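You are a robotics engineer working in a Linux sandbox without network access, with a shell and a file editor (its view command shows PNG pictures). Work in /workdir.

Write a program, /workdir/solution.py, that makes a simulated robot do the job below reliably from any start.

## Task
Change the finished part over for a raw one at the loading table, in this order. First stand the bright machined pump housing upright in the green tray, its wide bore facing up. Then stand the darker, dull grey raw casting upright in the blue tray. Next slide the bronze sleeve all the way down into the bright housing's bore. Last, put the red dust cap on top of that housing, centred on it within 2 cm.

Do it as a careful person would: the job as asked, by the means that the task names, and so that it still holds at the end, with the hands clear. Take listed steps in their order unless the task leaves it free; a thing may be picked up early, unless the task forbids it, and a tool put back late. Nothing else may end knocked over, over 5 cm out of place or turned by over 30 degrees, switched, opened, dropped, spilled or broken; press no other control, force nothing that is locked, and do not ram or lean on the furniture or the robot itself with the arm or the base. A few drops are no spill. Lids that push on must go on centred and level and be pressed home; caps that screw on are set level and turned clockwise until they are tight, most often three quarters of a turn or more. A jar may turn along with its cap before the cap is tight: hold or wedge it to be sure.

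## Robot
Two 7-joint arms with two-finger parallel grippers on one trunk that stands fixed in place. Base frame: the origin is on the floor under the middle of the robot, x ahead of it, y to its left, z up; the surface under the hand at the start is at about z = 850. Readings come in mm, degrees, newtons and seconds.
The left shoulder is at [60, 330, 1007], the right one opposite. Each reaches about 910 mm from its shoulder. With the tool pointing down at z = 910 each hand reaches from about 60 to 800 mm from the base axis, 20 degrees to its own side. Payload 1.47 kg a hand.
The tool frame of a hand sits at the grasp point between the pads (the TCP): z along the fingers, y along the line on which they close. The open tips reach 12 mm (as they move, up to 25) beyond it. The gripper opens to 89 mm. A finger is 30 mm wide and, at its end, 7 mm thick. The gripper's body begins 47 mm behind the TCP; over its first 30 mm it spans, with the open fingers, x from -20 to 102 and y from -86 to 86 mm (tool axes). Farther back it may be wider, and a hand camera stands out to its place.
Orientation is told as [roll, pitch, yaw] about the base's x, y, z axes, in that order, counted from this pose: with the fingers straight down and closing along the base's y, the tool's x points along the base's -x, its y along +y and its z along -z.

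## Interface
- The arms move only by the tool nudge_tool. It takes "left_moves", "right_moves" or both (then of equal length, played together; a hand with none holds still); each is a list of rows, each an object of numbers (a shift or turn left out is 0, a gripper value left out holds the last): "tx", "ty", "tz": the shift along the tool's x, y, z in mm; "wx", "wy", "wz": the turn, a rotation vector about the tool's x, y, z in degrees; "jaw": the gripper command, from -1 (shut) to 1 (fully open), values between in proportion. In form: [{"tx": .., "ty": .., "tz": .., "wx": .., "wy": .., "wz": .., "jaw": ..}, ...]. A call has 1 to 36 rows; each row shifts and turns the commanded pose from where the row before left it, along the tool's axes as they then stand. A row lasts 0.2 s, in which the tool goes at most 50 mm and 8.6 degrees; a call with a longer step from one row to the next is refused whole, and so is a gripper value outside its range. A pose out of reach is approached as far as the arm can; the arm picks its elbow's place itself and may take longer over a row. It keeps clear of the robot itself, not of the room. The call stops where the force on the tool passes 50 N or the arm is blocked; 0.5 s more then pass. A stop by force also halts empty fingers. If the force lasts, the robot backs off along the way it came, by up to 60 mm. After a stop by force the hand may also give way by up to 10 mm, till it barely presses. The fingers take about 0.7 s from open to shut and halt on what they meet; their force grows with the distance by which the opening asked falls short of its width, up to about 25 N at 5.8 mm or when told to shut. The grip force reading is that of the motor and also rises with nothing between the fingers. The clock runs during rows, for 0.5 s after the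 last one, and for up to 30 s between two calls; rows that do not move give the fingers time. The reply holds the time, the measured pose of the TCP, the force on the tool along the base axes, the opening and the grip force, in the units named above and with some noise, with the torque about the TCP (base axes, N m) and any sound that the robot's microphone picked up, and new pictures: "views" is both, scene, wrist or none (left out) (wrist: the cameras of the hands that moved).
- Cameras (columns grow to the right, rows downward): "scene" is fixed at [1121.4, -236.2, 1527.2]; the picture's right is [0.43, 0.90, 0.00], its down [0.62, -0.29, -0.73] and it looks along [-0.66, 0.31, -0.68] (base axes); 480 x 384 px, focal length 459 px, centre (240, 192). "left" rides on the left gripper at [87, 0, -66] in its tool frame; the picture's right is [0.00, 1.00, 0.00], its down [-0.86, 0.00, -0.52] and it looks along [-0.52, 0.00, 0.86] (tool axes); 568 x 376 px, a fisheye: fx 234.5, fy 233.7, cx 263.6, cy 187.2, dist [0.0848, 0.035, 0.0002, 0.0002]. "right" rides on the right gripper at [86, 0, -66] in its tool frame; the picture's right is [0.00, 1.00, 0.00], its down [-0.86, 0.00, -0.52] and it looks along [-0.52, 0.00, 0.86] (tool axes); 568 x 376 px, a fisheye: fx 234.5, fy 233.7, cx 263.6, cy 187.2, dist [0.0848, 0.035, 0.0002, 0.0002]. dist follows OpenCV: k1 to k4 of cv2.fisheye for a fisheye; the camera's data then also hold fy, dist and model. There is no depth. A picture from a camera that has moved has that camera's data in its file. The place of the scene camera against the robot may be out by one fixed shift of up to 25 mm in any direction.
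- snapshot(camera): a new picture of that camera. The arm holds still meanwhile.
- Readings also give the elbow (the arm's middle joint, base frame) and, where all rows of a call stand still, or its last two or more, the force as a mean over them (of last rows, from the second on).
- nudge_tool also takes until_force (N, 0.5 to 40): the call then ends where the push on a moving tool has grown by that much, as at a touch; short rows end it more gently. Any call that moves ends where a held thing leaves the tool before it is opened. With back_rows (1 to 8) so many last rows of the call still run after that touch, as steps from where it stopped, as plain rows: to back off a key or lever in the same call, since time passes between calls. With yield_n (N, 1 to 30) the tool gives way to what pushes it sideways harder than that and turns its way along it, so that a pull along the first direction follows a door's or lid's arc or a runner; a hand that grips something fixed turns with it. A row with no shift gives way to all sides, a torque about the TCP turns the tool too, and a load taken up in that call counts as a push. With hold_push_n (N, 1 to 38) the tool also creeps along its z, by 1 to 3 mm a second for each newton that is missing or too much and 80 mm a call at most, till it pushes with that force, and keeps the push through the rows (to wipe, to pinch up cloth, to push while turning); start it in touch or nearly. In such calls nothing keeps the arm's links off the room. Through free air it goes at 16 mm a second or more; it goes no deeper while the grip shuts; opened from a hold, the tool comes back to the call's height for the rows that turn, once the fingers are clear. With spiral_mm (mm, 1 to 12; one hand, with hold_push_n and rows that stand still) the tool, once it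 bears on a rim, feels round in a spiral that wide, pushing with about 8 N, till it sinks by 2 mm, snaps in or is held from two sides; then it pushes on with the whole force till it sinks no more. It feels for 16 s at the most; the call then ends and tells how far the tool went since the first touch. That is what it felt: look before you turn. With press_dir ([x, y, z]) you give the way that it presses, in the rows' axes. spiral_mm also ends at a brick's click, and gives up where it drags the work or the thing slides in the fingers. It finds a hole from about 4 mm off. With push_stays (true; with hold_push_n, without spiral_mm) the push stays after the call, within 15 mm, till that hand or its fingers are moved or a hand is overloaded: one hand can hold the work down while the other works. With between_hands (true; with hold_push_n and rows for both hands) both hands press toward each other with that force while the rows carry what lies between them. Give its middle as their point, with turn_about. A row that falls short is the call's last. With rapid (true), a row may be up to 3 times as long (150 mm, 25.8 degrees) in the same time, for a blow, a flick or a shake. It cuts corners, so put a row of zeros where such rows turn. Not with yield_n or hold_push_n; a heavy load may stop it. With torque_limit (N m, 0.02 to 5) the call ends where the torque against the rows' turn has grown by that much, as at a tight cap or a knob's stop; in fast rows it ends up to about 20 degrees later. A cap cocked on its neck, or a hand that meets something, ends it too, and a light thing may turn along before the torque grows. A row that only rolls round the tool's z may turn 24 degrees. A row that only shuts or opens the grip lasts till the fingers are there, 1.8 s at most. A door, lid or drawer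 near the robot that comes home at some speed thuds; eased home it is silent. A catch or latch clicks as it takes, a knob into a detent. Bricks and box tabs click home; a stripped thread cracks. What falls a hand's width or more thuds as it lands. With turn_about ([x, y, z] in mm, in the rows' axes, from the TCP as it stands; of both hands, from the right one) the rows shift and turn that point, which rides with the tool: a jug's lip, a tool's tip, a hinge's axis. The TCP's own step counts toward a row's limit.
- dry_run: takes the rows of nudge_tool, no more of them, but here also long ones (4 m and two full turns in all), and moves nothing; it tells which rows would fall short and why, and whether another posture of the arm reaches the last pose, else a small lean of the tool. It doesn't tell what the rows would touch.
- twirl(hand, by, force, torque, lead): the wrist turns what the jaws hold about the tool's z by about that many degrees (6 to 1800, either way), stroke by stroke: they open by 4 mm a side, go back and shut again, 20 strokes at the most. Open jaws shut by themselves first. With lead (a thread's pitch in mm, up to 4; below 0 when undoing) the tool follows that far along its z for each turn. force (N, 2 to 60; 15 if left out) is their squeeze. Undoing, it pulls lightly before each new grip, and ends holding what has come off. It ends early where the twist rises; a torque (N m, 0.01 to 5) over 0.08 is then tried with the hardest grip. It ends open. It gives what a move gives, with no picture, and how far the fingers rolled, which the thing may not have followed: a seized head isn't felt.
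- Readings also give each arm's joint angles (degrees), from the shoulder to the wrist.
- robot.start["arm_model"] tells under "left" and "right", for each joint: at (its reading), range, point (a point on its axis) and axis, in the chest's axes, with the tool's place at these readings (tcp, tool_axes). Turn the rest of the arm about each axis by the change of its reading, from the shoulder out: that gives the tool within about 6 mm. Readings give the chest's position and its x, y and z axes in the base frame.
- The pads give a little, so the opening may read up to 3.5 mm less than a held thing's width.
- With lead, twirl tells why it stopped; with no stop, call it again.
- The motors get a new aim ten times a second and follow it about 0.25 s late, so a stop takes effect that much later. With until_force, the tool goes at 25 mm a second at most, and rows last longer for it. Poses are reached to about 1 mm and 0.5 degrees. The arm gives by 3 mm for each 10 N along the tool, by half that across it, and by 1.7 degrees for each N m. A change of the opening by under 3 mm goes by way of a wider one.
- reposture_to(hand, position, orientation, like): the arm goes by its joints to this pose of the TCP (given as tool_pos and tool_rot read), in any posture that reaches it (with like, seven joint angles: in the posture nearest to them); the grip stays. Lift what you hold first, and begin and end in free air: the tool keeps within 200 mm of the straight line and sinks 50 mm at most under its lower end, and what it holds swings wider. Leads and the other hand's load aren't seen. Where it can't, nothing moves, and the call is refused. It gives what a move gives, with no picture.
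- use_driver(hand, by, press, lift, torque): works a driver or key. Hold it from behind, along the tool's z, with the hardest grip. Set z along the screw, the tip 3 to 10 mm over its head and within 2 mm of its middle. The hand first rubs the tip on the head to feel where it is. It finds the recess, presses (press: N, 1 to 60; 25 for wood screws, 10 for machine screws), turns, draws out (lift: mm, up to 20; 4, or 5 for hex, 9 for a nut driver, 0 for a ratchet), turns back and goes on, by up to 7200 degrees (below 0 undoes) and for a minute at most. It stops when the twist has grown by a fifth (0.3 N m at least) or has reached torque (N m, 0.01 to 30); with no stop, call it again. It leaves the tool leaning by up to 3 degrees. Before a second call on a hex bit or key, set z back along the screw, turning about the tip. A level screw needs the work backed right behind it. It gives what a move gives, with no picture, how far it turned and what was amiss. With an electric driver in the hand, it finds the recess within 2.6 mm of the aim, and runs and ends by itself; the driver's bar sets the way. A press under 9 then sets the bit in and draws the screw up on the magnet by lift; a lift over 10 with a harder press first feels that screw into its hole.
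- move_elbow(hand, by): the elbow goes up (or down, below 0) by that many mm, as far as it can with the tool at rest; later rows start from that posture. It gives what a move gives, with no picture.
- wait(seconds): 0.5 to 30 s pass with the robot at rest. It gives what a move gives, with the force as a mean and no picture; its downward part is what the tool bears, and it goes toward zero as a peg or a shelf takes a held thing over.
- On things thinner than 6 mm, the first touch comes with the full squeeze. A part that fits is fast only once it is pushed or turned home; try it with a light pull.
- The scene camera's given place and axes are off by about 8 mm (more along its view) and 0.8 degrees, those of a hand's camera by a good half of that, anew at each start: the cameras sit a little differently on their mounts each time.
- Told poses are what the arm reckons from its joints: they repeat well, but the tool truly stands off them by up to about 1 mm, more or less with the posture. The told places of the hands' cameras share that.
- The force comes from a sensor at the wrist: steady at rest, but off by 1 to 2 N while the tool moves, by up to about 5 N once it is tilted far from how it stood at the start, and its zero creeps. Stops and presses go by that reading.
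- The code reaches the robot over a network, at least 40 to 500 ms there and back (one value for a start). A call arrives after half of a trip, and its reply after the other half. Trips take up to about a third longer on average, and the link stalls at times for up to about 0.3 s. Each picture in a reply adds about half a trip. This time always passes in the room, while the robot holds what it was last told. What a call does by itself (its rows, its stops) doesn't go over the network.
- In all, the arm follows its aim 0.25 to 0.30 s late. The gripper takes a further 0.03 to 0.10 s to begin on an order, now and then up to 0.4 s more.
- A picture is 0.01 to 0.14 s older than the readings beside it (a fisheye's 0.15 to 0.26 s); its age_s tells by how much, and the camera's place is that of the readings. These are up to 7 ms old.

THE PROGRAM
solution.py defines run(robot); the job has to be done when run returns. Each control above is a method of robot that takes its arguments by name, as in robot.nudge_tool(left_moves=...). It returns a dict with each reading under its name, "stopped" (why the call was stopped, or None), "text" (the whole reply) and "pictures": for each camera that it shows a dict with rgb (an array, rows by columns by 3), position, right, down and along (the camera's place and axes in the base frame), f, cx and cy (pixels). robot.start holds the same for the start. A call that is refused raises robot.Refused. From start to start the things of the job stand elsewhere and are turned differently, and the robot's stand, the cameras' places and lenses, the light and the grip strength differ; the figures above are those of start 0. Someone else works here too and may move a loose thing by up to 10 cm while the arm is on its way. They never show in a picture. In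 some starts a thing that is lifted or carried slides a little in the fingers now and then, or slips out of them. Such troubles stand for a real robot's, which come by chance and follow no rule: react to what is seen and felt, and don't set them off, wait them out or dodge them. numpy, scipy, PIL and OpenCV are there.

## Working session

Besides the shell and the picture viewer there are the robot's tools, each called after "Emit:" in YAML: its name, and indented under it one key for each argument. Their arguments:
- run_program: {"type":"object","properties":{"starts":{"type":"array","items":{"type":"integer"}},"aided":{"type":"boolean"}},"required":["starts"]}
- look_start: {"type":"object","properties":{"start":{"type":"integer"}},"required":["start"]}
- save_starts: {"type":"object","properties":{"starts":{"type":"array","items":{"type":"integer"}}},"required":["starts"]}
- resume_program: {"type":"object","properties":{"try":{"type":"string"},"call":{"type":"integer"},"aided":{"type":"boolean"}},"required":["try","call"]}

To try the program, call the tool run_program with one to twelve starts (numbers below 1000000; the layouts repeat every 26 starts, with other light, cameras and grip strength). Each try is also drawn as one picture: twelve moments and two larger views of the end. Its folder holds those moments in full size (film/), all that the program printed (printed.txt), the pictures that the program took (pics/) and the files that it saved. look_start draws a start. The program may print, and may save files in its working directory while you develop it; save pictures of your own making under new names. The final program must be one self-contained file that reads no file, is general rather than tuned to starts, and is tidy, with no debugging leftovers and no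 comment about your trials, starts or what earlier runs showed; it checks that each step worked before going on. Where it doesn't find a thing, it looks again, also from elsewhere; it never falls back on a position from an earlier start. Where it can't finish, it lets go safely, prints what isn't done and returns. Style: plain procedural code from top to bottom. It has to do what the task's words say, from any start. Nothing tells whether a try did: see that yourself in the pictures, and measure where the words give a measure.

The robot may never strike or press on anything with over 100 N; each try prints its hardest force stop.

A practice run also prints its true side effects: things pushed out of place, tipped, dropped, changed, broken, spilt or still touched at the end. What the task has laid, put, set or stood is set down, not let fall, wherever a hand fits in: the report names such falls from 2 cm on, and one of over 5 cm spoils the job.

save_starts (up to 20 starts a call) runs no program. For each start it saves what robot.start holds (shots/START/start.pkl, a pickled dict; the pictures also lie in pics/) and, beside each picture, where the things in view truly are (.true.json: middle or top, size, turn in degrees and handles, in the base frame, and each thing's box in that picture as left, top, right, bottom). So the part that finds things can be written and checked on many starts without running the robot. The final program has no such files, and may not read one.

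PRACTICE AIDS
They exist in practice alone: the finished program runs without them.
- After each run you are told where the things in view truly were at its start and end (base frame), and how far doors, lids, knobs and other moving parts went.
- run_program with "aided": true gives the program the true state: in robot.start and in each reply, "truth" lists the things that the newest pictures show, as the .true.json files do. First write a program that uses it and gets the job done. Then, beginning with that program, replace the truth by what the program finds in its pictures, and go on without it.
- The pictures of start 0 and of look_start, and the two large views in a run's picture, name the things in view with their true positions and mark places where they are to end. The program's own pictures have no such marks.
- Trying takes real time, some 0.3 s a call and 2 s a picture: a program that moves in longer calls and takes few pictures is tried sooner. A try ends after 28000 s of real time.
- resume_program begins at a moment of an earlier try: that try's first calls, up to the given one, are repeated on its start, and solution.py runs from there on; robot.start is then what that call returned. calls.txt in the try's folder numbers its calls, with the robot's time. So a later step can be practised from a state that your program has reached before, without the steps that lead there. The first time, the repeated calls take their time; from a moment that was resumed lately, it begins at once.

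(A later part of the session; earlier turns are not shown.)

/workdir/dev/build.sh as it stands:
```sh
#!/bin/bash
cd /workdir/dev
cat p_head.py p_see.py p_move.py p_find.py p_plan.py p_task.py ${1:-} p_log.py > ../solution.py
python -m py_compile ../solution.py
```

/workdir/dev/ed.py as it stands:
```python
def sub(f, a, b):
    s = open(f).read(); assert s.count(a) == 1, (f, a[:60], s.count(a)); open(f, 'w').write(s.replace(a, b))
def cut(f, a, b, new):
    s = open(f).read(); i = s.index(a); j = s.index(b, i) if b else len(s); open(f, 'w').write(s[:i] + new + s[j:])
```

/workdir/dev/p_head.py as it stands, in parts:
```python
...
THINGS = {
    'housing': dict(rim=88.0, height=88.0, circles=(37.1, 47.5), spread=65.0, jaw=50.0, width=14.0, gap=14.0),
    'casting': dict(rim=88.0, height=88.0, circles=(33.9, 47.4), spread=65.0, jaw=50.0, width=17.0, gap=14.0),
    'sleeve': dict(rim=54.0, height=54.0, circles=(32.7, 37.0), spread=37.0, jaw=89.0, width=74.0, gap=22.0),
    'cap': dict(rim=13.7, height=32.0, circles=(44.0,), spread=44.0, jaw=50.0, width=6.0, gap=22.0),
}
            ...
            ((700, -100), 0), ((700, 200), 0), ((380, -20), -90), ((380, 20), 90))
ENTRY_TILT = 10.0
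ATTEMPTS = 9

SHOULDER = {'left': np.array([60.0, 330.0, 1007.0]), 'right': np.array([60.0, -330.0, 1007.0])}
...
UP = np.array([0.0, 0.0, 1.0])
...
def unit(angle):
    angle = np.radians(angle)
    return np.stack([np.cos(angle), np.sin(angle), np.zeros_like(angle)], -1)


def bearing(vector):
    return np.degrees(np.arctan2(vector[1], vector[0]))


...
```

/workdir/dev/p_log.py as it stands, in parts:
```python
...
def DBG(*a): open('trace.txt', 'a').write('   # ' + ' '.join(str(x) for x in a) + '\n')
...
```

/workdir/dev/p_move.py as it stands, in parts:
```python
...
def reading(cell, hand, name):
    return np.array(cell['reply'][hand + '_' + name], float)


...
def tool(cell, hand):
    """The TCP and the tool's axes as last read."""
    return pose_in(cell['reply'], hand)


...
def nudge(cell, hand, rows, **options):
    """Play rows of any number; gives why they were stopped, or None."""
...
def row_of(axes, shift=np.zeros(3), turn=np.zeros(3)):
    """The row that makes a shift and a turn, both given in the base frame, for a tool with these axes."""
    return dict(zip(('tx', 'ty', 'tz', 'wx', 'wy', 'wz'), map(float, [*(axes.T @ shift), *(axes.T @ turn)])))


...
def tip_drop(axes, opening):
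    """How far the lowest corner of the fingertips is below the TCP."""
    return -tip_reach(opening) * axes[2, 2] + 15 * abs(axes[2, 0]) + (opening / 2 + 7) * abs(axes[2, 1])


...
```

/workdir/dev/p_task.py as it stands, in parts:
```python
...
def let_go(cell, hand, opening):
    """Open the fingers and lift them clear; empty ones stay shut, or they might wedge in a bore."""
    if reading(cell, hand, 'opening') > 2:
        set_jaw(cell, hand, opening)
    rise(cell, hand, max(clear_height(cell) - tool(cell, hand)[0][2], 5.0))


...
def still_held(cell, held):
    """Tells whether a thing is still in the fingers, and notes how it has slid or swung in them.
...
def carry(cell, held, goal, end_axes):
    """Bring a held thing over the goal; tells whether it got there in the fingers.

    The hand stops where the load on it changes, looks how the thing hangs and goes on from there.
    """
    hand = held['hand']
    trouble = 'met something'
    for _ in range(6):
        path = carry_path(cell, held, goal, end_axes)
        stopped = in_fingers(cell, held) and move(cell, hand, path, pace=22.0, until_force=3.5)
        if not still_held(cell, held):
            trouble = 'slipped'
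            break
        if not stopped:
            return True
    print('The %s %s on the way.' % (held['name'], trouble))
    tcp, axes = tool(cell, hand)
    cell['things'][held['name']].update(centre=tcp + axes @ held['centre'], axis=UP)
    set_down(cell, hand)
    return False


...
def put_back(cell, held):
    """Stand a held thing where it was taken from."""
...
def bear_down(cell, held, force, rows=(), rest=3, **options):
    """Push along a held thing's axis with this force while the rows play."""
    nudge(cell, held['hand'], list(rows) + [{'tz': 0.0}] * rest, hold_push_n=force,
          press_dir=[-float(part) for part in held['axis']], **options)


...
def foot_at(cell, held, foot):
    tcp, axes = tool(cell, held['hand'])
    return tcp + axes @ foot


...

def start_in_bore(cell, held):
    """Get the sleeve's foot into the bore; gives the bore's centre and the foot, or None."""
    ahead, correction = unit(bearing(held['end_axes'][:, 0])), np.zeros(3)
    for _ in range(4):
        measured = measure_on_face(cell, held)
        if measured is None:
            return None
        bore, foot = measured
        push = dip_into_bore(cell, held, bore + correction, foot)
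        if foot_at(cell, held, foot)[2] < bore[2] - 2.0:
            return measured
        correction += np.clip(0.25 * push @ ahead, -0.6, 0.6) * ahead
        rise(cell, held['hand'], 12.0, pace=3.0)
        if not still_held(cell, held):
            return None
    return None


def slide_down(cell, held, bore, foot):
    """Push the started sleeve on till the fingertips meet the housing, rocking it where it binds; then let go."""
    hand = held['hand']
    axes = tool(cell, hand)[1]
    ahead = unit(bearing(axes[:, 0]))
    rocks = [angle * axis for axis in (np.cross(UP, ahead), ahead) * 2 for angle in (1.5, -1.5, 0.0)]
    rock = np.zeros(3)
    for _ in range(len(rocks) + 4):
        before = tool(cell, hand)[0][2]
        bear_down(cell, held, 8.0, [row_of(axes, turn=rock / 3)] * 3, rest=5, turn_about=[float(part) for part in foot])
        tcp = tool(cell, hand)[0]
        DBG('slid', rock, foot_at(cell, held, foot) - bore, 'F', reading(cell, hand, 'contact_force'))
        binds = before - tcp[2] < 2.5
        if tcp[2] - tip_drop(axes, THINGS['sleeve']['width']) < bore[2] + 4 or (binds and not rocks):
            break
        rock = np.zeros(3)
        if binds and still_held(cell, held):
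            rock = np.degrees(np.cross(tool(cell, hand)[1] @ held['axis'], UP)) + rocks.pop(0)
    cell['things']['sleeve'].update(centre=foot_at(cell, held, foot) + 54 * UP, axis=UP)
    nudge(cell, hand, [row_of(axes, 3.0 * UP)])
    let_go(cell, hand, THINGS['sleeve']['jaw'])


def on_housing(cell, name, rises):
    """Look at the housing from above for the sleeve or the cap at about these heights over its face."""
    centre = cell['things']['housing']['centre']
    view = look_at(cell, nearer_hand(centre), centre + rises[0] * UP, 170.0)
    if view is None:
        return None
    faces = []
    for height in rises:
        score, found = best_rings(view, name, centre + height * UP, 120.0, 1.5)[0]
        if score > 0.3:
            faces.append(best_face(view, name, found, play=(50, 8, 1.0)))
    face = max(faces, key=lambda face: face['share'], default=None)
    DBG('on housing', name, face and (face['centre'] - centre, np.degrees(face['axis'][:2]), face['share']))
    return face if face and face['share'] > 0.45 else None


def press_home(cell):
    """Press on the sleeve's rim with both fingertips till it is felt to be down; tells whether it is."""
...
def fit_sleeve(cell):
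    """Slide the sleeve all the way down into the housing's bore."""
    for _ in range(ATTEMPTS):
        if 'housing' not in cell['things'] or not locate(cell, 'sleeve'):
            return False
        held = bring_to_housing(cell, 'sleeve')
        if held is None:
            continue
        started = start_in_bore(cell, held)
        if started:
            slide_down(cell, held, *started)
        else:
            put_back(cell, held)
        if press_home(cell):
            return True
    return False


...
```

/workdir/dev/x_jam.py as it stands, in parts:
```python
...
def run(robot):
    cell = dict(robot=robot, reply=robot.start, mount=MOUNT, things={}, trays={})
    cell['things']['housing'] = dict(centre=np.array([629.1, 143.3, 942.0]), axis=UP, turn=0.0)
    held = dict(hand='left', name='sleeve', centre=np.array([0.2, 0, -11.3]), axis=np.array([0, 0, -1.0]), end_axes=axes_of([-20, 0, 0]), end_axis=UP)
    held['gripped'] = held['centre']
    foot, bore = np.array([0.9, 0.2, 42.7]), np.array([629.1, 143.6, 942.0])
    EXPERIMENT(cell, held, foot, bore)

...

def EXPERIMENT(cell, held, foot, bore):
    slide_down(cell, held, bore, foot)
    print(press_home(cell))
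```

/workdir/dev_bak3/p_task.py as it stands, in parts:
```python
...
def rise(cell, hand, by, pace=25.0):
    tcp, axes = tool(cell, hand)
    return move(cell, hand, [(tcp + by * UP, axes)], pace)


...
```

```bash
cd /workdir/dev; python - <<'EOF'
from ed import *
s=open('p_task.py').read()
a=s.index('def start_in_bore(cell, held):'); b=s.index('def on_housing(cell, name, rises):')
s=s[:a]+'''def slide_down(cell, held, bore, foot):
    """Push the sleeve on till the fingertips meet the housing, rocking it where it binds; gives how deep it got.

    One that stays cocked at the mouth is not rocked for long, or it would wedge there.
    """
    hand = held['hand']
    axes = tool(cell, hand)[1]
    ahead = unit(bearing(axes[:, 0]))
    rocks = [angle * axis for axis in (np.cross(UP, ahead), ahead) * 2 for angle in (1.5, -3.0, 1.5)]
    rock = np.zeros(3)
    depth = bore[2] - foot_at(cell, held, foot)[2]
    for _ in range(len(rocks) + 4):
        if depth < 2.0:
            break
        bear_down(cell, held, 8.0, [row_of(axes, turn=rock / 3)] * 3, rest=5, turn_about=[float(part) for part in foot])
        before, depth = depth, bore[2] - foot_at(cell, held, foot)[2]
        DBG('slid', rock, foot_at(cell, held, foot) - bore, 'F', reading(cell, hand, 'contact_force'))
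        binds = depth - before < 2.5
        if (tool(cell, hand)[0][2] - tip_drop(axes, THINGS['sleeve']['width']) < bore[2] + 4
                or (binds and len(rocks) <= (9 if depth < MOUTH else 0))):
            break
        rock = rocks.pop(0) if binds else np.zeros(3)
    return depth


def insert(cell, held):
    """Slide the held sleeve into the bore as far as the fingers go and let go of it; tells whether it went in."""
    hand = held['hand']
    ahead, correction = unit(bearing(held['end_axes'][:, 0])), np.zeros(3)
    for _ in range(4):
        measured = measure_on_face(cell, held)
        if measured is None:
            return False
        bore, foot = measured
        push = dip_into_bore(cell, held, bore + correction, foot)
        if slide_down(cell, held, bore, foot) >= MOUTH:
            cell['things']['sleeve'].update(centre=foot_at(cell, held, foot) + 54 * UP, axis=UP)
            nudge(cell, hand, [row_of(tool(cell, hand)[1], 3.0 * UP)])
            let_go(cell, hand, THINGS['sleeve']['jaw'])
            return True
        correction += np.clip(0.25 * push @ ahead, -0.6, 0.6) * ahead
        rise(cell, hand, 16.0, pace=3.0)
        if not still_held(cell, held):
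            return False
    return False


'''+s[b:]
open('p_task.py','w').write(s)
sub('p_task.py','''        started = start_in_bore(cell, held)
        if started:
            slide_down(cell, held, *started)
        else:
            put_back(cell, held)
''','''        if not insert(cell, held):
            put_back(cell, held)
''')
sub('p_head.py','ENTRY_TILT = 10.0\n','ENTRY_TILT = 10.0\nMOUTH = 5.0\n')
s=open('x_jam.py').read()
s=s[:s.index('def EXPERIMENT')]+'''def EXPERIMENT(cell, held, foot, bore):
    global measure_on_face, dip_into_bore
    cell['things']['sleeve'] = dict(centre=np.array([327., 2, 904]), axis=UP, turn=0.0)
    m, d = measure_on_face, dip_into_bore
    def m1(*a):
        global measure_on_face
        measure_on_face = m
        return bore, foot
    def d1(*a):
        global dip_into_bore
        dip_into_bore = d
        return np.array([2.8, -1, 2.7])
    measure_on_face, dip_into_bore = m1, d1
    print(insert(cell, held))
    print(press_home(cell))
'''
open('x_jam.py','w').write(s.replace("foot, bore = np.array([0.9, 0.2, 42.7]), np.array([629.1, 143.6, 942.0])","foot, bore = np.array([0.9, 0.2, 42.7]), np.array([629.1, 143.6, 942.2])"))
EOF
./build.sh x_jam.py
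```

```text
(no output)
```

Emit:
resume_program:
  try: "041_start118"
  call: 96
  aided: true

```text
start 118: the program ran to its end; ended at 330 s after 26 calls; force stops 0; side effects: none; picture: runs/044_start118/film.png
truly, at the start (base frame, mm): machined pump housing middle [494.0, -101.0, 898.0], turned -90.0 degrees; green parts tray top [580.0, 195.0, 854.0], turned -90.0 degrees; raw casting middle [507.0, 264.0, 898.0], turned -90.0 degrees; bronze sleeve middle [327.0, 2.0, 877.0], turned 25.0 degrees; dust cap middle [362.0, 221.0, 866.0], turned 119.0 degrees; parts tray middle [537.0, -140.0, 867.0], turned -90.0 degrees; sponge middle [380.0, 350.0, 866.0]; parts tray middle [580.0, 195.0, 867.0], turned -90.0 degrees; chip brush middle [400.0, 500.0, 859.0], turned -90.0 degrees; left table drawer middle [432.0, 140.0, 726.0], slid to 0.0 (shut 0.0, open 320.0)
truly, at the end (base frame, mm): machined pump housing middle [629.0, 145.0, 898.0], turned -90.0 degrees; green parts tray top [580.0, 195.0, 854.0], turned -90.0 degrees; raw casting middle [535.0, -105.0, 898.0], turned -91.0 degrees; blue parts tray top [537.0, -140.0, 854.0], turned -90.0 degrees; bronze sleeve middle [632.0, 146.0, 917.0], turned 24.0 degrees; No 1 housing's bore top [632.0, 146.0, 888.0], turned -96.0 degrees; dust cap middle [362.0, 221.0, 866.0], turned 119.0 degrees; parts tray middle [580.0, 195.0, 867.0], turned -90.0 degrees; left table drawer middle [432.0, 140.0, 726.0], slid to 0.0 (shut 0.0, open 320.0); parts tray middle [537.0, -140.0, 867.0], turned -90.0 degrees; sponge middle [380.0, 350.0, 866.0]; pin gauge middle [615.0, -573.0, 893.0], turned -90.0 degrees; pin gauge middle [615.0, -541.0, 893.0], turned -90.0 degrees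; pin gauge middle [615.0, -605.0, 893.0], turned -90.0 degrees; pin gauge middle [615.0, -637.0, 893.0], turned -90.0 degrees; pin gauge middle [615.0, -669.0, 893.0], turned -90.0 degrees
truly, parts that move: left table drawer slides from 0 (shut) to 320 (open) mm: 0 at the start, 0 to 0 on the way, 0 at the end
True
True
```

```bash
cd /workdir; cut -c1-150 runs/044_start118/trace.txt
```

```text
1 t281 bear_down<slide_down<insert<EXPERI l [627.4 144.1 982.8] [-20.    0.3  -0.1] F[-2.6, -1.5, 3.2] M[0.07, 0.05, -0.03] op73.8/20 el1251 J[14 25  
   # slid [0. 0. 0.] [-0.7 -0.1 -2.1] F [-2.6 -1.5  3.2]
2 t283 bear_down<slide_down<insert<EXPERI l [627.9 143.9 982.8] [-20.   -1.3  -0.1] F[-4.0, 0.1, 2.6] M[0.05, 0.03, -0.01] op73.8/21 el1246 J[14 26  5
   # slid [ 0.5  1.4 -0. ] [-1.4  0.1 -2.1] F [-4.   0.1  2.6]
3 t286 bear_down<slide_down<insert<EXPERI l [627.1 144.2 982.7] [-20.    1.9   0. ] F[0.6, -1.5, 3.7] M[0.03, -0.02, -0.01] op73.8/21 el1256 J[14 23  
   # slid [-1.  -2.8  0. ] [ 0.1 -0.4 -2.1] F [ 0.6 -1.5  3.7]
4 t288 bear_down<slide_down<insert<EXPERI l [627.5 144.  982.6] [-20.    0.4  -0. ] F[-1.5, -0.7, 2.8] M[0.01, -0.05, -0.02] op73.8/21 el1252 J[14 25 
   # slid [ 0.5  1.4 -0. ] [-0.5 -0.2 -2.3] F [-1.5 -0.7  2.8]
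5 t290 rise<insert<EXPERIMENT l [627.6 145.3 989.7] [-20.   -0.1   0. ] F[0.0, -0.1, -14.9] M[0.02, 0.0, 0.0] op73.8/20 el1251 J[14 25  5 80 -2 75 -1]
6 t291 look<still_held<insert<EXPERIMENT l [627.6 145.2 989.5] [-20.   -0.1   0. ] F[0.1, 0.0, -15.0] M[0.01, 0.01, 0.0] op73.8/21 el1251 J[14 25  5 8
      TRUE machined pump housing ([627.0, 143.0, 904.0], -91.0, 1)
      TRUE green parts tray ([580.0, 195.0, 854.0], -90.0, None)
      TRUE raw casting ([535.0, -105.0, 898.0], -91.0, 0)
      TRUE blue parts tray ([537.0, -140.0, 854.0], -90.0, None)
      TRUE bronze sleeve ([628.0, 144.0, 973.0], 25.0, 4)
      TRUE dust cap ([362.0, 221.0, 866.0], 119.0, 0)
   # held sleeve [3.3 5.4 2.7 1.6 0.  0.1 0.2 3.  3.7 5.  6.9] moved [-1.5  0.3 -1.5] tilt [-3.9  0.6] at [626.4 145.4 999.3]
7 t293 lower<measure_on_face<insert<EXPER l [633.6 140.7 994.8] [-20.   -3.5  -0.9] F[0.2, -0.2, -5.2] M[0.01, 0.02, 0.0] op73.8/20 el1234 J[14 30  5 
8 t295 lower<measure_on_face<insert<EXPER l [633.8 142.1 985.4] [-20.   -3.8  -0.9] F[0.2, 0.1, -5.1] M[-0.02, 0.03, 0.0] op73.8/21 el1233 J[14 30  5 
9 t296 bear_down<measure_on_face<insert<E l [633.9 141.8 985.4] [-20.   -3.7  -0.9] F[-0.2, 0.2, -1.3] M[0.0, 0.08, -0.01] op73.8/21 el1233 J[14 30  5
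      TRUE machined pump housing ([630.0, 143.0, 898.0], -90.0, 0)
      TRUE bronze sleeve ([633.0, 141.0, 969.0], 25.0, 1)
   # on face H [632.8 144.4 942. ] [47.2] 1.00 S [ 2.5 -0.1 43.3] [36.9] 0.81 expected [ 2.5 -0.5 44. ]
10 t298 rise<dip_into_bore<insert<EXPERIME l [633.9 141.9 992.1] [-20.   -3.9  -0.9] F[0.2, -0.1, -5.2] M[0.0, 0.04, 0.0] op73.8/21 el1233 J[14 31  5 
11 t300 dip_into_bore<insert<EXPERIMENT l [632.5 141.2 993.9] [-19.2  -4.3   9.5] F[-0.1, 0.0, -5.4] M[0.01, 0.0, 0.0] op73.8/21 el1232 J[ 20  31   3 
12 t302 dip_into_bore<insert<EXPERIMENT l [633.2 139.7 995.8] [-19.2  -4.2   9.5] F[0.1, -0.1, -5.2] M[0.01, 0.0, 0.0] op73.8/21 el1231 J[ 20  31   3 
13 t304 dip_into_bore<insert<EXPERIMENT l [632.2 140.9 985.4] [-19.2  -3.8   9. ] F[0.1, 0.0, -5.4] M[0.01, 0.01, 0.01] op73.8/21 el1234 J[ 19  30   3
   # dip [-0.5 -3.3  0.5]
14 t307 bear_down<dip_into_bore<insert<EXP l [631.  138.3 983.8] [-19.5  -3.7   9.1] F[0.5, 2.4, -1.9] M[0.03, 0.02, 0.05] op73.8/21 el1235 J[ 20  30 
   # wall [-0.6 -0.6 -1. ] F [-0.5 -2.5  3.3]
15 t310 bear_down<dip_into_bore<insert<EXP l [633.8 144.6 975.9] [-20.4  -4.1  -1. ] F[-0.5, -0.2, -2.1] M[0.02, 0.0, -0.01] op73.8/21 el1233 J[14 30 
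16 t312 bear_down<dip_into_bore<insert<EXP l [633.6 144.6 974.4] [-20.4  -4.1  -0.9] F[0.2, -0.2, -0.7] M[0.06, 0.02, -0.01] op73.8/21 el1233 J[14 30 
   # straight [ -0.6   0.2 -11. ] F [0.1 0.1 4.5]
17 t314 bear_down<slide_down<insert<EXPERI l [633.5 144.5 969.1] [-20.4  -4.   -0.8] F[0.0, -0.2, 1.2] M[0.14, -0.01, -0.02] op73.8/21 el1233 J[14 30 
   # slid [0. 0. 0.] [ -0.   -0.2 -16.3] F [ 0.  -0.2  1.2]
18 t316 bear_down<slide_down<insert<EXPERI l [633.6 144.5 963.9] [-20.4  -4.1  -0.8] F[1.7, -0.9, -1.7] M[0.15, -0.03, -0.01] op73.8/21 el1232 J[14 31
   # slid [0. 0. 0.] [ -0.   -0.2 -21.5] F [ 1.7 -0.9 -1.7]
19 t317 insert<EXPERIMENT l [633.4 144.8 964. ] [-20.5  -4.3  -0.9] F[0.6, -1.7, -9.6] M[0.09, -0.02, -0.02] op73.8/21 el1232 J[14 31  5 75 -2 79 -1] 
20 t319 set_jaw<let_go<insert<EXPERIMENT l [633.7 145.1 964.5] [-20.4  -4.2  -0.9] F[0.2, 0.2, 0.0] M[-0.02, 0.04, 0.0] op88.9/0 el1232 J[14 31  5 75 
21 t321 rise<let_go<insert<EXPERIMENT l [ 632.7  144.6 1019. ] [-20.4  -3.8  -0.9] F[0.2, 0.1, -0.4] M[0.0, 0.04, 0.0] op88.9/0 el1233 J[14 30  6 66 -
22 t323 travel<look_at<on_housing<press_ho l [ 586.1  157.8 1017.1] [-18.   24.9  -0.1] F[-0.4, 0.1, -0.4] M[-0.01, -0.07, 0.0] op88.9/0 el1302 J[ 12 
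23 t324 look<look_at<on_housing<press_home l [ 586.3  158.2 1017.4] [-18.   24.9  -0.1] F[-0.2, -0.1, -0.3] M[0.02, -0.04, 0.01] op88.9/0 el1302 J[ 12
      TRUE machined pump housing ([629.0, 145.0, 898.0], -90.0, 0)
      TRUE bronze sleeve ([632.0, 146.0, 917.0], 24.0, 0)
   # on housing sleeve (array([3. , 3.5, 1. ]), array([0.1, 0.5]), 0.9277777777777778)
24 t327 travel<press_home<EXPERIMENT l [632.3 146.9 984.3] [-17.7   0.2   0.2] F[0.0, 0.0, -0.2] M[-0.01, 0.0, 0.0] op59.5/0 el1249 J[14 26  6 80 -3 7
25 t329 press_home<EXPERIMENT l [632.5 146.2 964.9] [-17.7  -0.   -0.2] F[-3.9, 1.5, 8.1] M[0.04, 0.06, 0.03] op60.5/1 el1247 J[13 26  6 82 -2 72  2] 
   # pressed home 2.1
26 t330 rise<press_home<EXPERIMENT l [632.3 146.3 978.5] [-17.7  -0.4  -0.2] F[-0.2, 0.3, -0.9] M[-0.04, -0.02, -0.01] op59.5/0 el1247 J[13 26  6 80 -
```

```bash
cd /workdir/dev; python - <<'EOF'
from ed import *
s=open('p_task.py').read(); o=open('../dev_bak4/p_task.py').read()
a=s.index('def slide_down(cell, held, bore, foot):'); b=s.index('def on_housing(cell, name, rises):')
oa=o.index('def start_in_bore(cell, held):'); ob=o.index('def on_housing(cell, name, rises):')
s=s[:a]+o[oa:ob]+s[b:]
open('p_task.py','w').write(s)
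sub('p_task.py','''        if not insert(cell, held):
            put_back(cell, held)
''','''        started = start_in_bore(cell, held)
        if started:
            slide_down(cell, held, *started)
        else:
            put_back(cell, held)
''')
sub('p_head.py','ENTRY_TILT = 10.0\nMOUTH = 5.0\n','ENTRY_TILT = 10.0\n')
sub('p_task.py','''    """Get the sleeve's foot into the bore; gives the bore's centre and the foot, or None."""
    ahead, correction = unit(bearing(held['end_axes'][:, 0])), np.zeros(3)
    for _ in range(4):
''','''    """Get the sleeve's foot into the bore; gives the bore's centre and the foot, or None.

    A sleeve that catches on the edge sinks a little as it swings in the fingers. It is drawn out
    again, since a harder push would wedge it.
    """
    ahead, correction = unit(bearing(held['end_axes'][:, 0])), np.zeros(3)
    for _ in range(5):
''')
sub('p_task.py',"< bore[2] - 2.0:","< bore[2] - 3.5:")
sub('p_task.py',"        rise(cell, held['hand'], 12.0, pace=3.0)\n","        rise(cell, held['hand'], 14.0, pace=3.0)\n")
sub('p_task.py','''    trouble = 'met something'
    for _ in range(6):
        path''','''    trouble = 'met something on the way'
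    for _ in range(6):
        if held['name'] == 'sleeve' and reading(cell, hand, 'contact_force')[2] < -11:
            trouble = 'is wedged in the housing'
            break
        path''')
sub('p_task.py',"trouble = 'slipped'\n","trouble = 'slipped on the way'\n")
sub('p_task.py',"'The %s %s on the way.'","'The %s %s.'")
s=open('x_jam.py').read()
s=s.replace("    print(insert(cell, held))\n","    st = start_in_bore(cell, held)\n    print(st)\n    slide_down(cell, held, *st)\n")
open('x_jam.py','w').write(s)
EOF
./build.sh x_jam.py; diff ../dev_bak4/p_task.py p_task.py
```

```text
30c30
<     """Tells whether a thing is still in the fingers, and notes where it has slid in them.
---
>     """Tells whether a thing is still in the fingers, and notes how it has slid or swung in them.
34c34
<     view = look(cell, held['hand'])
---
>     name, view = held['name'], look(cell, held['hand'])
39,40c39,43
<     fits = [fit_face([view], face_outline(held['name']), centre - slide * axis, axis, (3, 3, 4))
<             for slide in (0, 3, 6, 9, 12, 16, 20)]
---
>     guesses = [(centre - slide * axis, axis) for slide in (0, 3, 6, 9, 12, 16, 20)]
>     if name == 'sleeve':
>         swings = [turned(angle * axes[:, 1]) for angle in (-4.0, -2.0, 2.0, 4.0)]
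>         guesses += [(tcp + swing @ (centre - tcp), swing @ axis) for swing in swings]
>     fits = [fit_face([view], face_outline(name), *guess, play=(3, 3, 4)) for guess in guesses]
43c46,47
<     if face['share'] > 0.45 and (np.linalg.norm(face['centre'] - centre) > 3 or flat(face['axis'] - axis) > 0.05):
---
>     swung = flat(face['axis'] - axis) > (0.025 if name == 'sleeve' else 0.05)
>     if face['share'] > 0.45 and (swung or np.linalg.norm(face['centre'] - centre) > 3):
45c49
<     return held['name'] not in TWIN or (face['share'] > 0.45 and slide_of(held) < 18)
---
>     return name not in TWIN or (face['share'] > 0.45 and slide_of(held) < 18)
91c95
<     trouble = 'met something'
---
>     trouble = 'met something on the way'
92a97,99
>         if held['name'] == 'sleeve' and reading(cell, hand, 'contact_force')[2] < -11:
>             trouble = 'is wedged in the housing'
>             break
96c103
<             trouble = 'slipped'
---
>             trouble = 'slipped on the way'
100c107
<     print('The %s %s on the way.' % (held['name'], trouble))
---
>     print('The %s %s.' % (held['name'], trouble))
279c286,290
<     """Get the sleeve's foot into the bore; gives the bore's centre and the foot, or None."""
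---
>     """Get the sleeve's foot into the bore; gives the bore's centre and the foot, or None.
> 
>     A sleeve that catches on the edge sinks a little as it swings in the fingers. It is drawn out
>     again, since a harder push would wedge it.
>     """
281c292
<     for _ in range(4):
---
>     for _ in range(5):
287c298
<         if foot_at(cell, held, foot)[2] < bore[2] - 2.0:
---
>         if foot_at(cell, held, foot)[2] < bore[2] - 3.5:
290c301
<         rise(cell, held['hand'], 12.0, pace=3.0)
---
>         rise(cell, held['hand'], 14.0, pace=3.0)
```

Emit:
resume_program:
  try: "041_start118"
  call: 96
  aided: true

```text
start 118: the program crashed; ended at 353 s after 41 calls; force stops 0; side effects: sleeve is still touched; picture: runs/045_start118/film.png
truly, at the start (base frame, mm): machined pump housing middle [494.0, -101.0, 898.0], turned -90.0 degrees; green parts tray top [580.0, 195.0, 854.0], turned -90.0 degrees; raw casting middle [507.0, 264.0, 898.0], turned -90.0 degrees; bronze sleeve middle [327.0, 2.0, 877.0], turned 25.0 degrees; dust cap middle [362.0, 221.0, 866.0], turned 119.0 degrees; parts tray middle [537.0, -140.0, 867.0], turned -90.0 degrees; sponge middle [380.0, 350.0, 866.0]; parts tray middle [580.0, 195.0, 867.0], turned -90.0 degrees; chip brush middle [400.0, 500.0, 859.0], turned -90.0 degrees; left table drawer middle [432.0, 140.0, 726.0], slid to 0.0 (shut 0.0, open 320.0)
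truly, at the end (base frame, mm): machined pump housing middle [624.0, 143.0, 898.0], turned -92.0 degrees; green parts tray top [580.0, 195.0, 854.0], turned -90.0 degrees; raw casting middle [535.0, -105.0, 898.0], turned -91.0 degrees; blue parts tray top [537.0, -140.0, 854.0], turned -90.0 degrees; bronze sleeve middle [633.0, 141.0, 969.0], turned 25.0 degrees; No 1 housing's bore top [627.0, 144.0, 888.0], turned -98.0 degrees; dust cap middle [362.0, 221.0, 866.0], turned 119.0 degrees; parts tray middle [580.0, 195.0, 867.0], turned -90.0 degrees; parts tray middle [537.0, -140.0, 867.0], turned -90.0 degrees; left table drawer middle [432.0, 140.0, 726.0], slid to 0.0 (shut 0.0, open 320.0); sponge middle [380.0, 350.0, 866.0]; pin gauge middle [615.0, -573.0, 893.0], turned -90.0 degrees; pin gauge middle [615.0, -541.0, 893.0], turned -90.0 degrees; pin gauge middle [615.0, -605.0, 893.0], turned -90.0 degrees; pin gauge middle [615.0, -637.0, 893.0], turned -90.0 degrees; pin gauge middle [615.0, -669.0, 893.0], turned -90.0 degrees
truly, parts that move: left table drawer slides from 0 (shut) to 320 (open) mm: 0 at the start, 0 to 0 on the way, 0 at the end
None
Traceback (most recent call last):
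  File "solution.py", line 1539, in run
    _run(_Spy(robot))
    ~~~~^^^^^^^^^^^^^
  File "solution.py", line 1480, in run
    EXPERIMENT(cell, held, foot, bore)
    ~~~~~~~~~~^^^^^^^^^^^^^^^^^^^^^^^^
  File "solution.py", line 1504, in EXPERIMENT
    slide_down(cell, held, *st)
    ~~~~~~~~~~^^^^^^^^^^^^^^^^^
TypeError: Value after * must be an iterable, not NoneType
```

```bash
cd /workdir; cut -c1-150 runs/045_start118/trace.txt
```

```text
1 t281 rise<start_in_bore<EXPERIMENT l [627.9 144.7 995.1] [-20.    0.1  -0.2] F[0.2, -0.1, -5.4] M[0.01, 0.03, 0.0] op73.8/22 el1251 J[14 25  5 80 -2
2 t282 look<still_held<start_in_bore<EXPE l [627.8 144.7 994.9] [-20.    0.1  -0.2] F[0.1, 0.1, -5.3] M[-0.02, 0.02, 0.0] op73.8/21 el1251 J[14 25  5 
      TRUE machined pump housing ([625.0, 144.0, 898.0], -91.0, 0)
      TRUE green parts tray ([580.0, 195.0, 854.0], -90.0, None)
      TRUE raw casting ([535.0, -105.0, 898.0], -91.0, 0)
      TRUE blue parts tray ([537.0, -140.0, 854.0], -90.0, None)
      TRUE bronze sleeve ([628.0, 144.0, 979.0], 25.0, 2)
      TRUE dust cap ([362.0, 221.0, 866.0], 119.0, 0)
   # held sleeve [3.6 5.4 3.  1.3 0.2 0.1 0.2 2.5 3.1 4.8 5.2] moved [ 1.9 -0.9 -0.9] tilt [-0.1 -0.2] at [ 629.8  143.7 1005.3]
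3 t284 lower<measure_on_face<start_in_bor l [632.5 141.5 994.8] [-20.    0.1  -0.2] F[0.2, 0.1, -5.0] M[-0.02, 0.03, 0.0] op73.8/21 el1248 J[14 26  5 
4 t286 lower<measure_on_face<start_in_bor l [633.2 143.1 985.3] [-20.    0.1  -0.1] F[0.0, 0.3, -4.1] M[-0.02, 0.04, -0.01] op73.8/21 el1247 J[14 26  
5 t287 bear_down<measure_on_face<start_in l [633.3 142.1 985.2] [-20.1   0.1  -0.3] F[-0.1, 0.0, -1.5] M[-0.13, 0.08, 0.0] op73.8/21 el1247 J[14 26  5
      TRUE bronze sleeve ([633.0, 141.0, 969.0], 25.0, 1)
   # on face H [628.1 144.6 942. ] [47.3] 0.95 S [ 0.8  0.2 43.2] [36.9] 0.96 expected [ 0.2  0.  42.7]
6 t289 rise<dip_into_bore<start_in_bore<E l [633.1 142.3 992.9] [-20.1   0.1   0.2] F[0.1, 0.0, -5.5] M[0.0, 0.02, 0.0] op73.8/20 el1247 J[14 26  5 78
7 t291 dip_into_bore<start_in_bore<EXPERI l [626.5 140.9 993.5] [-20.   -0.2   9.8] F[-0.4, -0.1, -5.6] M[0.02, -0.03, 0.0] op73.8/21 el1250 J[ 20  25
8 t292 dip_into_bore<start_in_bore<EXPERI l [626.7 141.  993.9] [-20.   -0.1   9.8] F[0.1, 0.0, -5.4] M[0.01, 0.02, 0.0] op73.8/21 el1250 J[ 20  25   
9 t294 dip_into_bore<start_in_bore<EXPERI l [626.3 140.3 985.7] [-20.   -0.2   9.8] F[0.0, 0.0, -5.4] M[0.05, 0.03, 0.01] op73.8/21 el1250 J[ 20  25  
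   # dip [-0.2 -2.5  1.1]
10 t296 bear_down<dip_into_bore<start_in_b l [625.3 138.3 983.4] [-19.9  -0.   10.4] F[-0.8, 1.9, -2.1] M[0.08, -0.01, 0.01] op73.8/21 el1250 J[ 20  2
   # wall [-0.3 -0.7 -1.1] F [-1.5 -1.5  3.3]
11 t300 bear_down<dip_into_bore<start_in_b l [627.3 144.6 983.7] [-19.8   0.1   0.4] F[-0.5, 0.1, -0.9] M[0.14, -0.07, 0.01] op73.8/21 el1251 J[14 25 
12 t301 bear_down<dip_into_bore<start_in_b l [627.6 144.7 983.2] [-19.8  -0.    0.1] F[0.1, 0.3, -0.6] M[-0.02, 0.01, 0.0] op73.8/21 el1251 J[14 25  5
   # straight [-0.3  0.2 -2. ] F [-0.1 -0.3  4.8]
13 t303 rise<start_in_bore<EXPERIMENT l [627.6 144.8 995.8] [-19.8  -0.    0.1] F[0.1, 0.0, -5.3] M[0.0, 0.02, 0.0] op73.8/21 el1251 J[14 25  5 80 -2 
14 t304 look<still_held<start_in_bore<EXPE l [627.7 144.7 995.6] [-19.8  -0.    0.1] F[0.1, 0.2, -5.4] M[-0.02, 0.02, 0.0] op73.8/21 el1251 J[14 25  5
      TRUE machined pump housing ([625.0, 143.0, 898.0], -92.0, 0)
      TRUE bronze sleeve ([628.0, 144.0, 980.0], 25.0, 3)
   # held sleeve [3.4 5.8 2.8 1.7 0.  0.1 0.2 3.  4.1 5.3 5.5] moved [ 1.7 -2.  -0.8] tilt [-1.5 -1.4] at [ 629.6  142.6 1006.1]
15 t306 lower<measure_on_face<start_in_bor l [630.6 143.3 995.2] [-20.   -0.9  -1.7] F[0.1, 0.1, -5.5] M[-0.01, 0.01, 0.0] op73.8/21 el1246 J[13 26  6
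16 t308 lower<measure_on_face<start_in_bor l [630.5 144.  985.4] [-20.   -0.9  -1.7] F[0.1, -0.1, -5.3] M[0.02, 0.02, 0.0] op73.8/21 el1246 J[13 26  6
17 t309 bear_down<measure_on_face<start_in l [630.5 143.9 985.2] [-20.1  -0.5  -1.4] F[1.1, -0.8, -0.3] M[0.13, -0.12, -0.05] op73.8/21 el1247 J[13 26
      TRUE bronze sleeve ([631.0, 143.0, 969.0], 25.0, 3)
   # on face H [628.2 144.6 942. ] [47.2] 0.97 S [ 1.2 -0.1 43.2] [37.] 1.00 expected [ 3.4 -0.3 43.4]
18 t311 rise<dip_into_bore<start_in_bore<E l [630.3 144.4 992.1] [-20.   -0.8  -1.7] F[0.3, 0.0, -5.5] M[0.01, 0.05, 0.0] op73.8/21 el1246 J[13 26  6 
19 t312 dip_into_bore<start_in_bore<EXPERI l [627.4 141.4 995.4] [-19.9  -1.1   8.1] F[0.1, 0.0, -5.4] M[0.01, 0.02, 0.01] op73.8/21 el1247 J[ 19  26 
20 t314 dip_into_bore<start_in_bore<EXPERI l [627.3 141.  995.2] [-19.9  -1.2   8. ] F[-0.1, -0.1, -5.3] M[0.02, -0.01, 0.0] op73.8/20 el1247 J[ 18  2
21 t315 dip_into_bore<start_in_bore<EXPERI l [626.5 141.5 984.8] [-19.9  -0.7   8.5] F[0.2, -0.3, -5.2] M[0.05, 0.04, 0.01] op73.8/21 el1249 J[ 19  26
   # dip [-0.1 -3.1  0.1]
22 t318 bear_down<dip_into_bore<start_in_b l [625.  139.5 983.3] [-19.9  -0.8   8.6] F[-2.3, 2.6, -2.0] M[0.11, 0.03, 0.02] op73.8/21 el1249 J[ 19  26
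   # wall [-0.9 -0.7 -1.4] F [-3.  -1.8  3.3]
23 t322 bear_down<dip_into_bore<start_in_b l [628.3 145.7 982.7] [-19.9  -0.9  -1.4] F[-0.1, 0.4, -0.8] M[0.05, 0.04, -0.02] op73.8/21 el1248 J[13 26 
24 t323 bear_down<dip_into_bore<start_in_b l [628.2 145.7 982.6] [-19.9  -0.9  -1.4] F[-0.2, 0.2, 1.6] M[0.04, 0.04, 0.01] op73.8/21 el1248 J[13 26  6
   # straight [-0.1 -0.1 -2.6] F [-0.2 -0.2  6.9]
25 t325 rise<start_in_bore<EXPERIMENT l [629.  145.4 995. ] [-19.9  -0.9  -1.5] F[0.1, 0.0, -5.3] M[0.01, 0.02, 0.0] op73.8/21 el1248 J[13 26  6 78 -1
26 t326 look<still_held<start_in_bore<EXPE l [628.9 145.4 994.6] [-19.9  -0.9  -1.5] F[0.0, 0.1, -5.1] M[-0.01, 0.0, 0.0] op73.8/21 el1248 J[13 26  6 
      TRUE bronze sleeve ([629.0, 144.0, 978.0], 25.0, 2)
   # held sleeve [6.1 3.  2.8 0.  0.2 0.2 0.2 6.1 6.1 6.1 7.4] moved [-3.7  2.2 -0.9] tilt [-1.3  1.3] at [ 627.4  145.7 1004.3]
27 t327 lower<measure_on_face<start_in_bor l [634.  142.7 994.4] [-20.   -2.6  -0.9] F[0.2, -0.1, -5.4] M[0.02, 0.02, 0.0] op73.8/20 el1237 J[14 29  6
28 t329 lower<measure_on_face<start_in_bor l [634.6 141.5 985.5] [-20.   -2.7  -0.9] F[0.2, 0.0, -5.3] M[0.0, 0.03, 0.0] op73.8/21 el1237 J[14 29  6 7
29 t331 bear_down<measure_on_face<start_in l [634.1 141.5 985.3] [-20.1  -2.2  -0.7] F[0.8, -0.8, -1.2] M[0.1, -0.11, -0.05] op73.8/21 el1239 J[14 29 
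      TRUE bronze sleeve ([633.0, 141.0, 969.0], 25.0, 1)
   # on face H [627.6 144.4 942. ] [47.3] 0.95 S [ 1.7  0.  43.3] [36.9] 0.97 expected [ 0.7 -0.2 44.3]
30 t333 rise<dip_into_bore<start_in_bore<E l [633.7 141.9 991.4] [-20.1  -2.4  -0.7] F[0.3, -0.1, -5.6] M[0.01, 0.05, 0.01] op73.8/21 el1238 J[14 29  
31 t334 dip_into_bore<start_in_bore<EXPERI l [626.8 140.5 994.8] [-19.6  -2.5   9.1] F[-0.1, 0.0, -5.6] M[0.01, -0.01, 0.0] op73.8/21 el1243 J[ 19  28
32 t336 dip_into_bore<start_in_bore<EXPERI l [626.8 140.5 995.1] [-19.6  -2.5   9.1] F[0.1, -0.1, -5.4] M[0.02, 0.02, 0.01] op73.8/21 el1243 J[ 19  28
33 t338 dip_into_bore<start_in_bore<EXPERI l [626.4 141.3 986.1] [-19.6  -2.4   9.1] F[1.0, -0.7, -5.1] M[0.05, -0.04, 0.01] op73.8/21 el1244 J[ 19  2
   # dip [ 0.1 -3.5  1.3]
34 t340 bear_down<dip_into_bore<start_in_b l [625.9 138.4 983.6] [-19.5  -2.3   9.2] F[3.1, -0.2, -3.8] M[0.05, -0.09, -0.01] op73.8/21 el1243 J[ 19  
   # wall [ 0.7 -0.7 -1.1] F [ 2.9 -0.9  1.6]
35 t344 bear_down<dip_into_bore<start_in_b l [627.  145.1 982.7] [-20.   -2.7  -0.7] F[0.1, -0.3, -0.7] M[0.03, 0.07, -0.02] op73.8/21 el1243 J[14 28 
36 t345 bear_down<dip_into_bore<start_in_b l [627.1 145.1 982.7] [-20.   -2.7  -0.7] F[0.4, -0.2, -0.3] M[0.01, 0.07, 0.0] op73.8/21 el1243 J[14 28  6
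   # straight [-0.7  0.1 -2.6] F [ 0.3 -0.   5.1]
37 t347 rise<start_in_bore<EXPERIMENT l [627.7 145.1 994.5] [-20.   -2.7  -0.7] F[0.2, -0.1, -5.3] M[0.02, 0.03, 0.0] op73.8/22 el1243 J[14 28  6 75 -
38 t348 look<still_held<start_in_bore<EXPE l [627.7 145.1 994.3] [-20.   -2.7  -0.7] F[0.2, 0.1, -5.3] M[0.0, 0.03, 0.0] op73.8/20 el1243 J[14 28  6 7
      TRUE machined pump housing ([624.0, 143.0, 898.0], -92.0, 0)
      TRUE bronze sleeve ([627.0, 145.0, 978.0], 25.0, 2)
   # held sleeve [7.4 3.9 2.9 0.  0.  0.  0.  3.5 5.9 7.1 7.3] moved [-0.3  0.3  0.2] tilt [-2.   0.6] at [ 626.1  145.4 1004.2]
39 t350 lower<measure_on_face<start_in_bor l [634.1 141.6 994.3] [-20.   -4.5  -0.7] F[0.1, 0.1, -5.6] M[-0.01, 0.02, 0.0] op73.8/21 el1230 J[14 31  6
40 t352 lower<measure_on_face<start_in_bor l [633.9 141.8 985.1] [-20.   -4.6  -0.6] F[0.3, -0.3, -5.0] M[0.04, 0.04, 0.0] op73.8/21 el1230 J[14 31  5
41 t353 bear_down<measure_on_face<start_in l [634.1 141.8 985. ] [-20.   -4.5  -0.6] F[-0.4, 0.1, 0.6] M[0.05, 0.08, -0.01] op73.8/20 el1230 J[14 31  
      TRUE bronze sleeve ([633.0, 141.0, 969.0], 25.0, 0)
   # on face H [628.3 143.  942. ] [47.6] 0.42 S [ 3.1  0.  42.9] [36.8] 0.95 expected [ 2.4 -0.4 44. ]
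```

```bash
cd /workdir/dev; grep -l -i "twist\|wz" x_*.py; sed -n 1,60p x_tilt.py | cut -c1-200; grep -n "sleeve" p_plan.py; grep -n "plan sleeve" ../runs/041_start{118,142,21,22}/trace.txt -A1 | cut -c1-120
```

```text
x_press.py
x_steps.py
x_tilt.py


def measure_held(cell, held, view): return True


def run(robot):
    cell = dict(robot=robot, reply=robot.start, mount={}, things={}, trays={})
    calibrate(cell, 'right')
    locate_tray(cell, 'blue'); locate(cell, 'housing')
    held = bring_over_housing(cell, 'sleeve')
    DBG('in hand', held['centre'])
    held['centre'][1] = 0
    hand = held['hand']
    for eu, ew, tilt in ((0, 0, 8), (0, 2, 8), (0, -2, 8), (-2, 0, 8), (2, 1, 8), (0, 0, 5), (0, 2, 5)):
        DBG('=== trial', eu, ew, tilt)
        tcp, axes = pose_for(held, cell['things']['housing']['centre'] + 54 * UP)
        move(cell, hand, [(tcp + 14 * UP - 70 * axes[:, 0], axes)])
        notice(cell, look(cell, hand), 'housing', cell['things']['housing']['centre'], 30.0, 0.2)
        bore = cell['things']['housing']['centre']
        tcp, axes = pose_for(held, bore + 54 * UP)
        u = axes[:, 1]; w = np.cross(UP, u)
        def log(tag):
            p, a = tool(cell, hand)
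            DBG(tag, 'tcp(u,w,z)', np.array([u, w, UP]) @ (p - tcp), 'att', attitude_of(a) - attitude_of(axes), 'F', np.array([u, w, UP]) @ reading(cell, hand, 'contact_force'), 'M', 10 * np.array([u,
        edge = bore + 37 * u
        spin = turned(tilt * w)
        t2 = edge + spin @ (tcp - edge) + (eu - 5) * u + ew * w
        move(cell, hand, [(t2 + 10 * UP, spin @ axes), (t2 + 2 * UP, spin @ axes)], pace=15)
        move(cell, hand, [(t2 - 9 * UP, spin @ axes)], pace=1.0, until_force=2.5); log('dipped')
        a = tool(cell, hand)[1]
        step = dict(zip(('tx', 'ty', 'tz'), map(float, a.T @ (0.7 * u))))
        nudge(cell, hand, [step] * 12 + [{'tz': 0.0}] * 2, hold_push_n=3.0); log('wall')
        look(cell, hand)
        n = 16
        pivot = tool(cell, hand)[1].T @ (spin @ (edge - tcp) + 5 * UP)
        rows = [dict(zip(('wx', 'wy', 'wz', 'ty'), map(float, [*(a.T @ (-tilt / n * w)), 0.08]))) for _ in range(n)]
        nudge(cell, hand, rows + [{'tz': 0.0}] * 3, hold_push_n=4.0, turn_about=list(map(float, pivot))); log('straight')
        look(cell, hand)
        if tool(cell, hand)[0][2] - tcp[2] > -30:
            nudge(cell, hand, [{'tz': 0.0}] * 15, hold_push_n=7.0, yield_n=1.5); log('push')
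            look(cell, hand)
        p, a = tool(cell, hand)
        move(cell, hand, [(at_height(p, tcp[2] + 12), a)], pace=3, yield_n=1.5); log('out')
        look(cell, hand)
41:    The heavy parts are pinched deep by their wall and line up with the fingers. The sleeve is
../runs/041_start118/trace.txt:129:   # plan sleeve left cost 0 [327.6   2.  893.3] [-20.  -0.   0.] [629.8 143.6 996. ]
../runs/041_start118/trace.txt-130-79 t233 travel<pick_up<bring_to_housing<fi l [327.7   1.6 928.4] [-20.1   0.1   0. ] 
--
../runs/041_start118/trace.txt:236:   # plan sleeve left cost 0 [627.5 144.2 982.5] [-20.    3.4   0.3] [629.1 143.3 996
../runs/041_start118/trace.txt-237-147 t424 travel<pick_up<bring_to_housing<fi l [ 625.1  143.8 1017.8] [-20.2   3.5   0
--
../runs/041_start142/trace.txt:124:   # plan sleeve left cost 12 [364.2  73.4 895.3] [-20.   8.  -0.] [678.3 115.9 996. 
../runs/041_start142/trace.txt-125-73 t207 travel<pick_up<bring_to_housing<fi l [364.4  73.1 930.3] [-20.3   8.    0.1] 
--
../runs/041_start21/trace.txt:138:   # plan sleeve left cost 12 [ 320.2 -191.3  893.3] [180.  -0.   0.] [592.9   4.8 996
../runs/041_start21/trace.txt-139-78 t215 park<travel<pick_up<bring_to_housi r [ 294.3 -563.8 1119.8] [-44.8  -0.1  -0. 
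--
../runs/041_start22/trace.txt:130:   # plan sleeve left cost 16 [431.   38.6 895.3] [-20.   8.  -0.] [681.9 208.2 996. ]
../runs/041_start22/trace.txt-131-77 t224 travel<pick_up<bring_to_housing<fi l [431.6  37.9 929.6] [-20.2   8.1   0. ] F
--
../runs/041_start22/trace.txt:190:   # plan sleeve left cost 17 [432.4  37.8 895.3] [-20.   8.  -0.] [681.8 208.3 996. ]
../runs/041_start22/trace.txt-191-111 t317 travel<pick_up<bring_to_housing<fi l [432.3  37.5 929.7] [-20.1   8.1  -0.3] 
```

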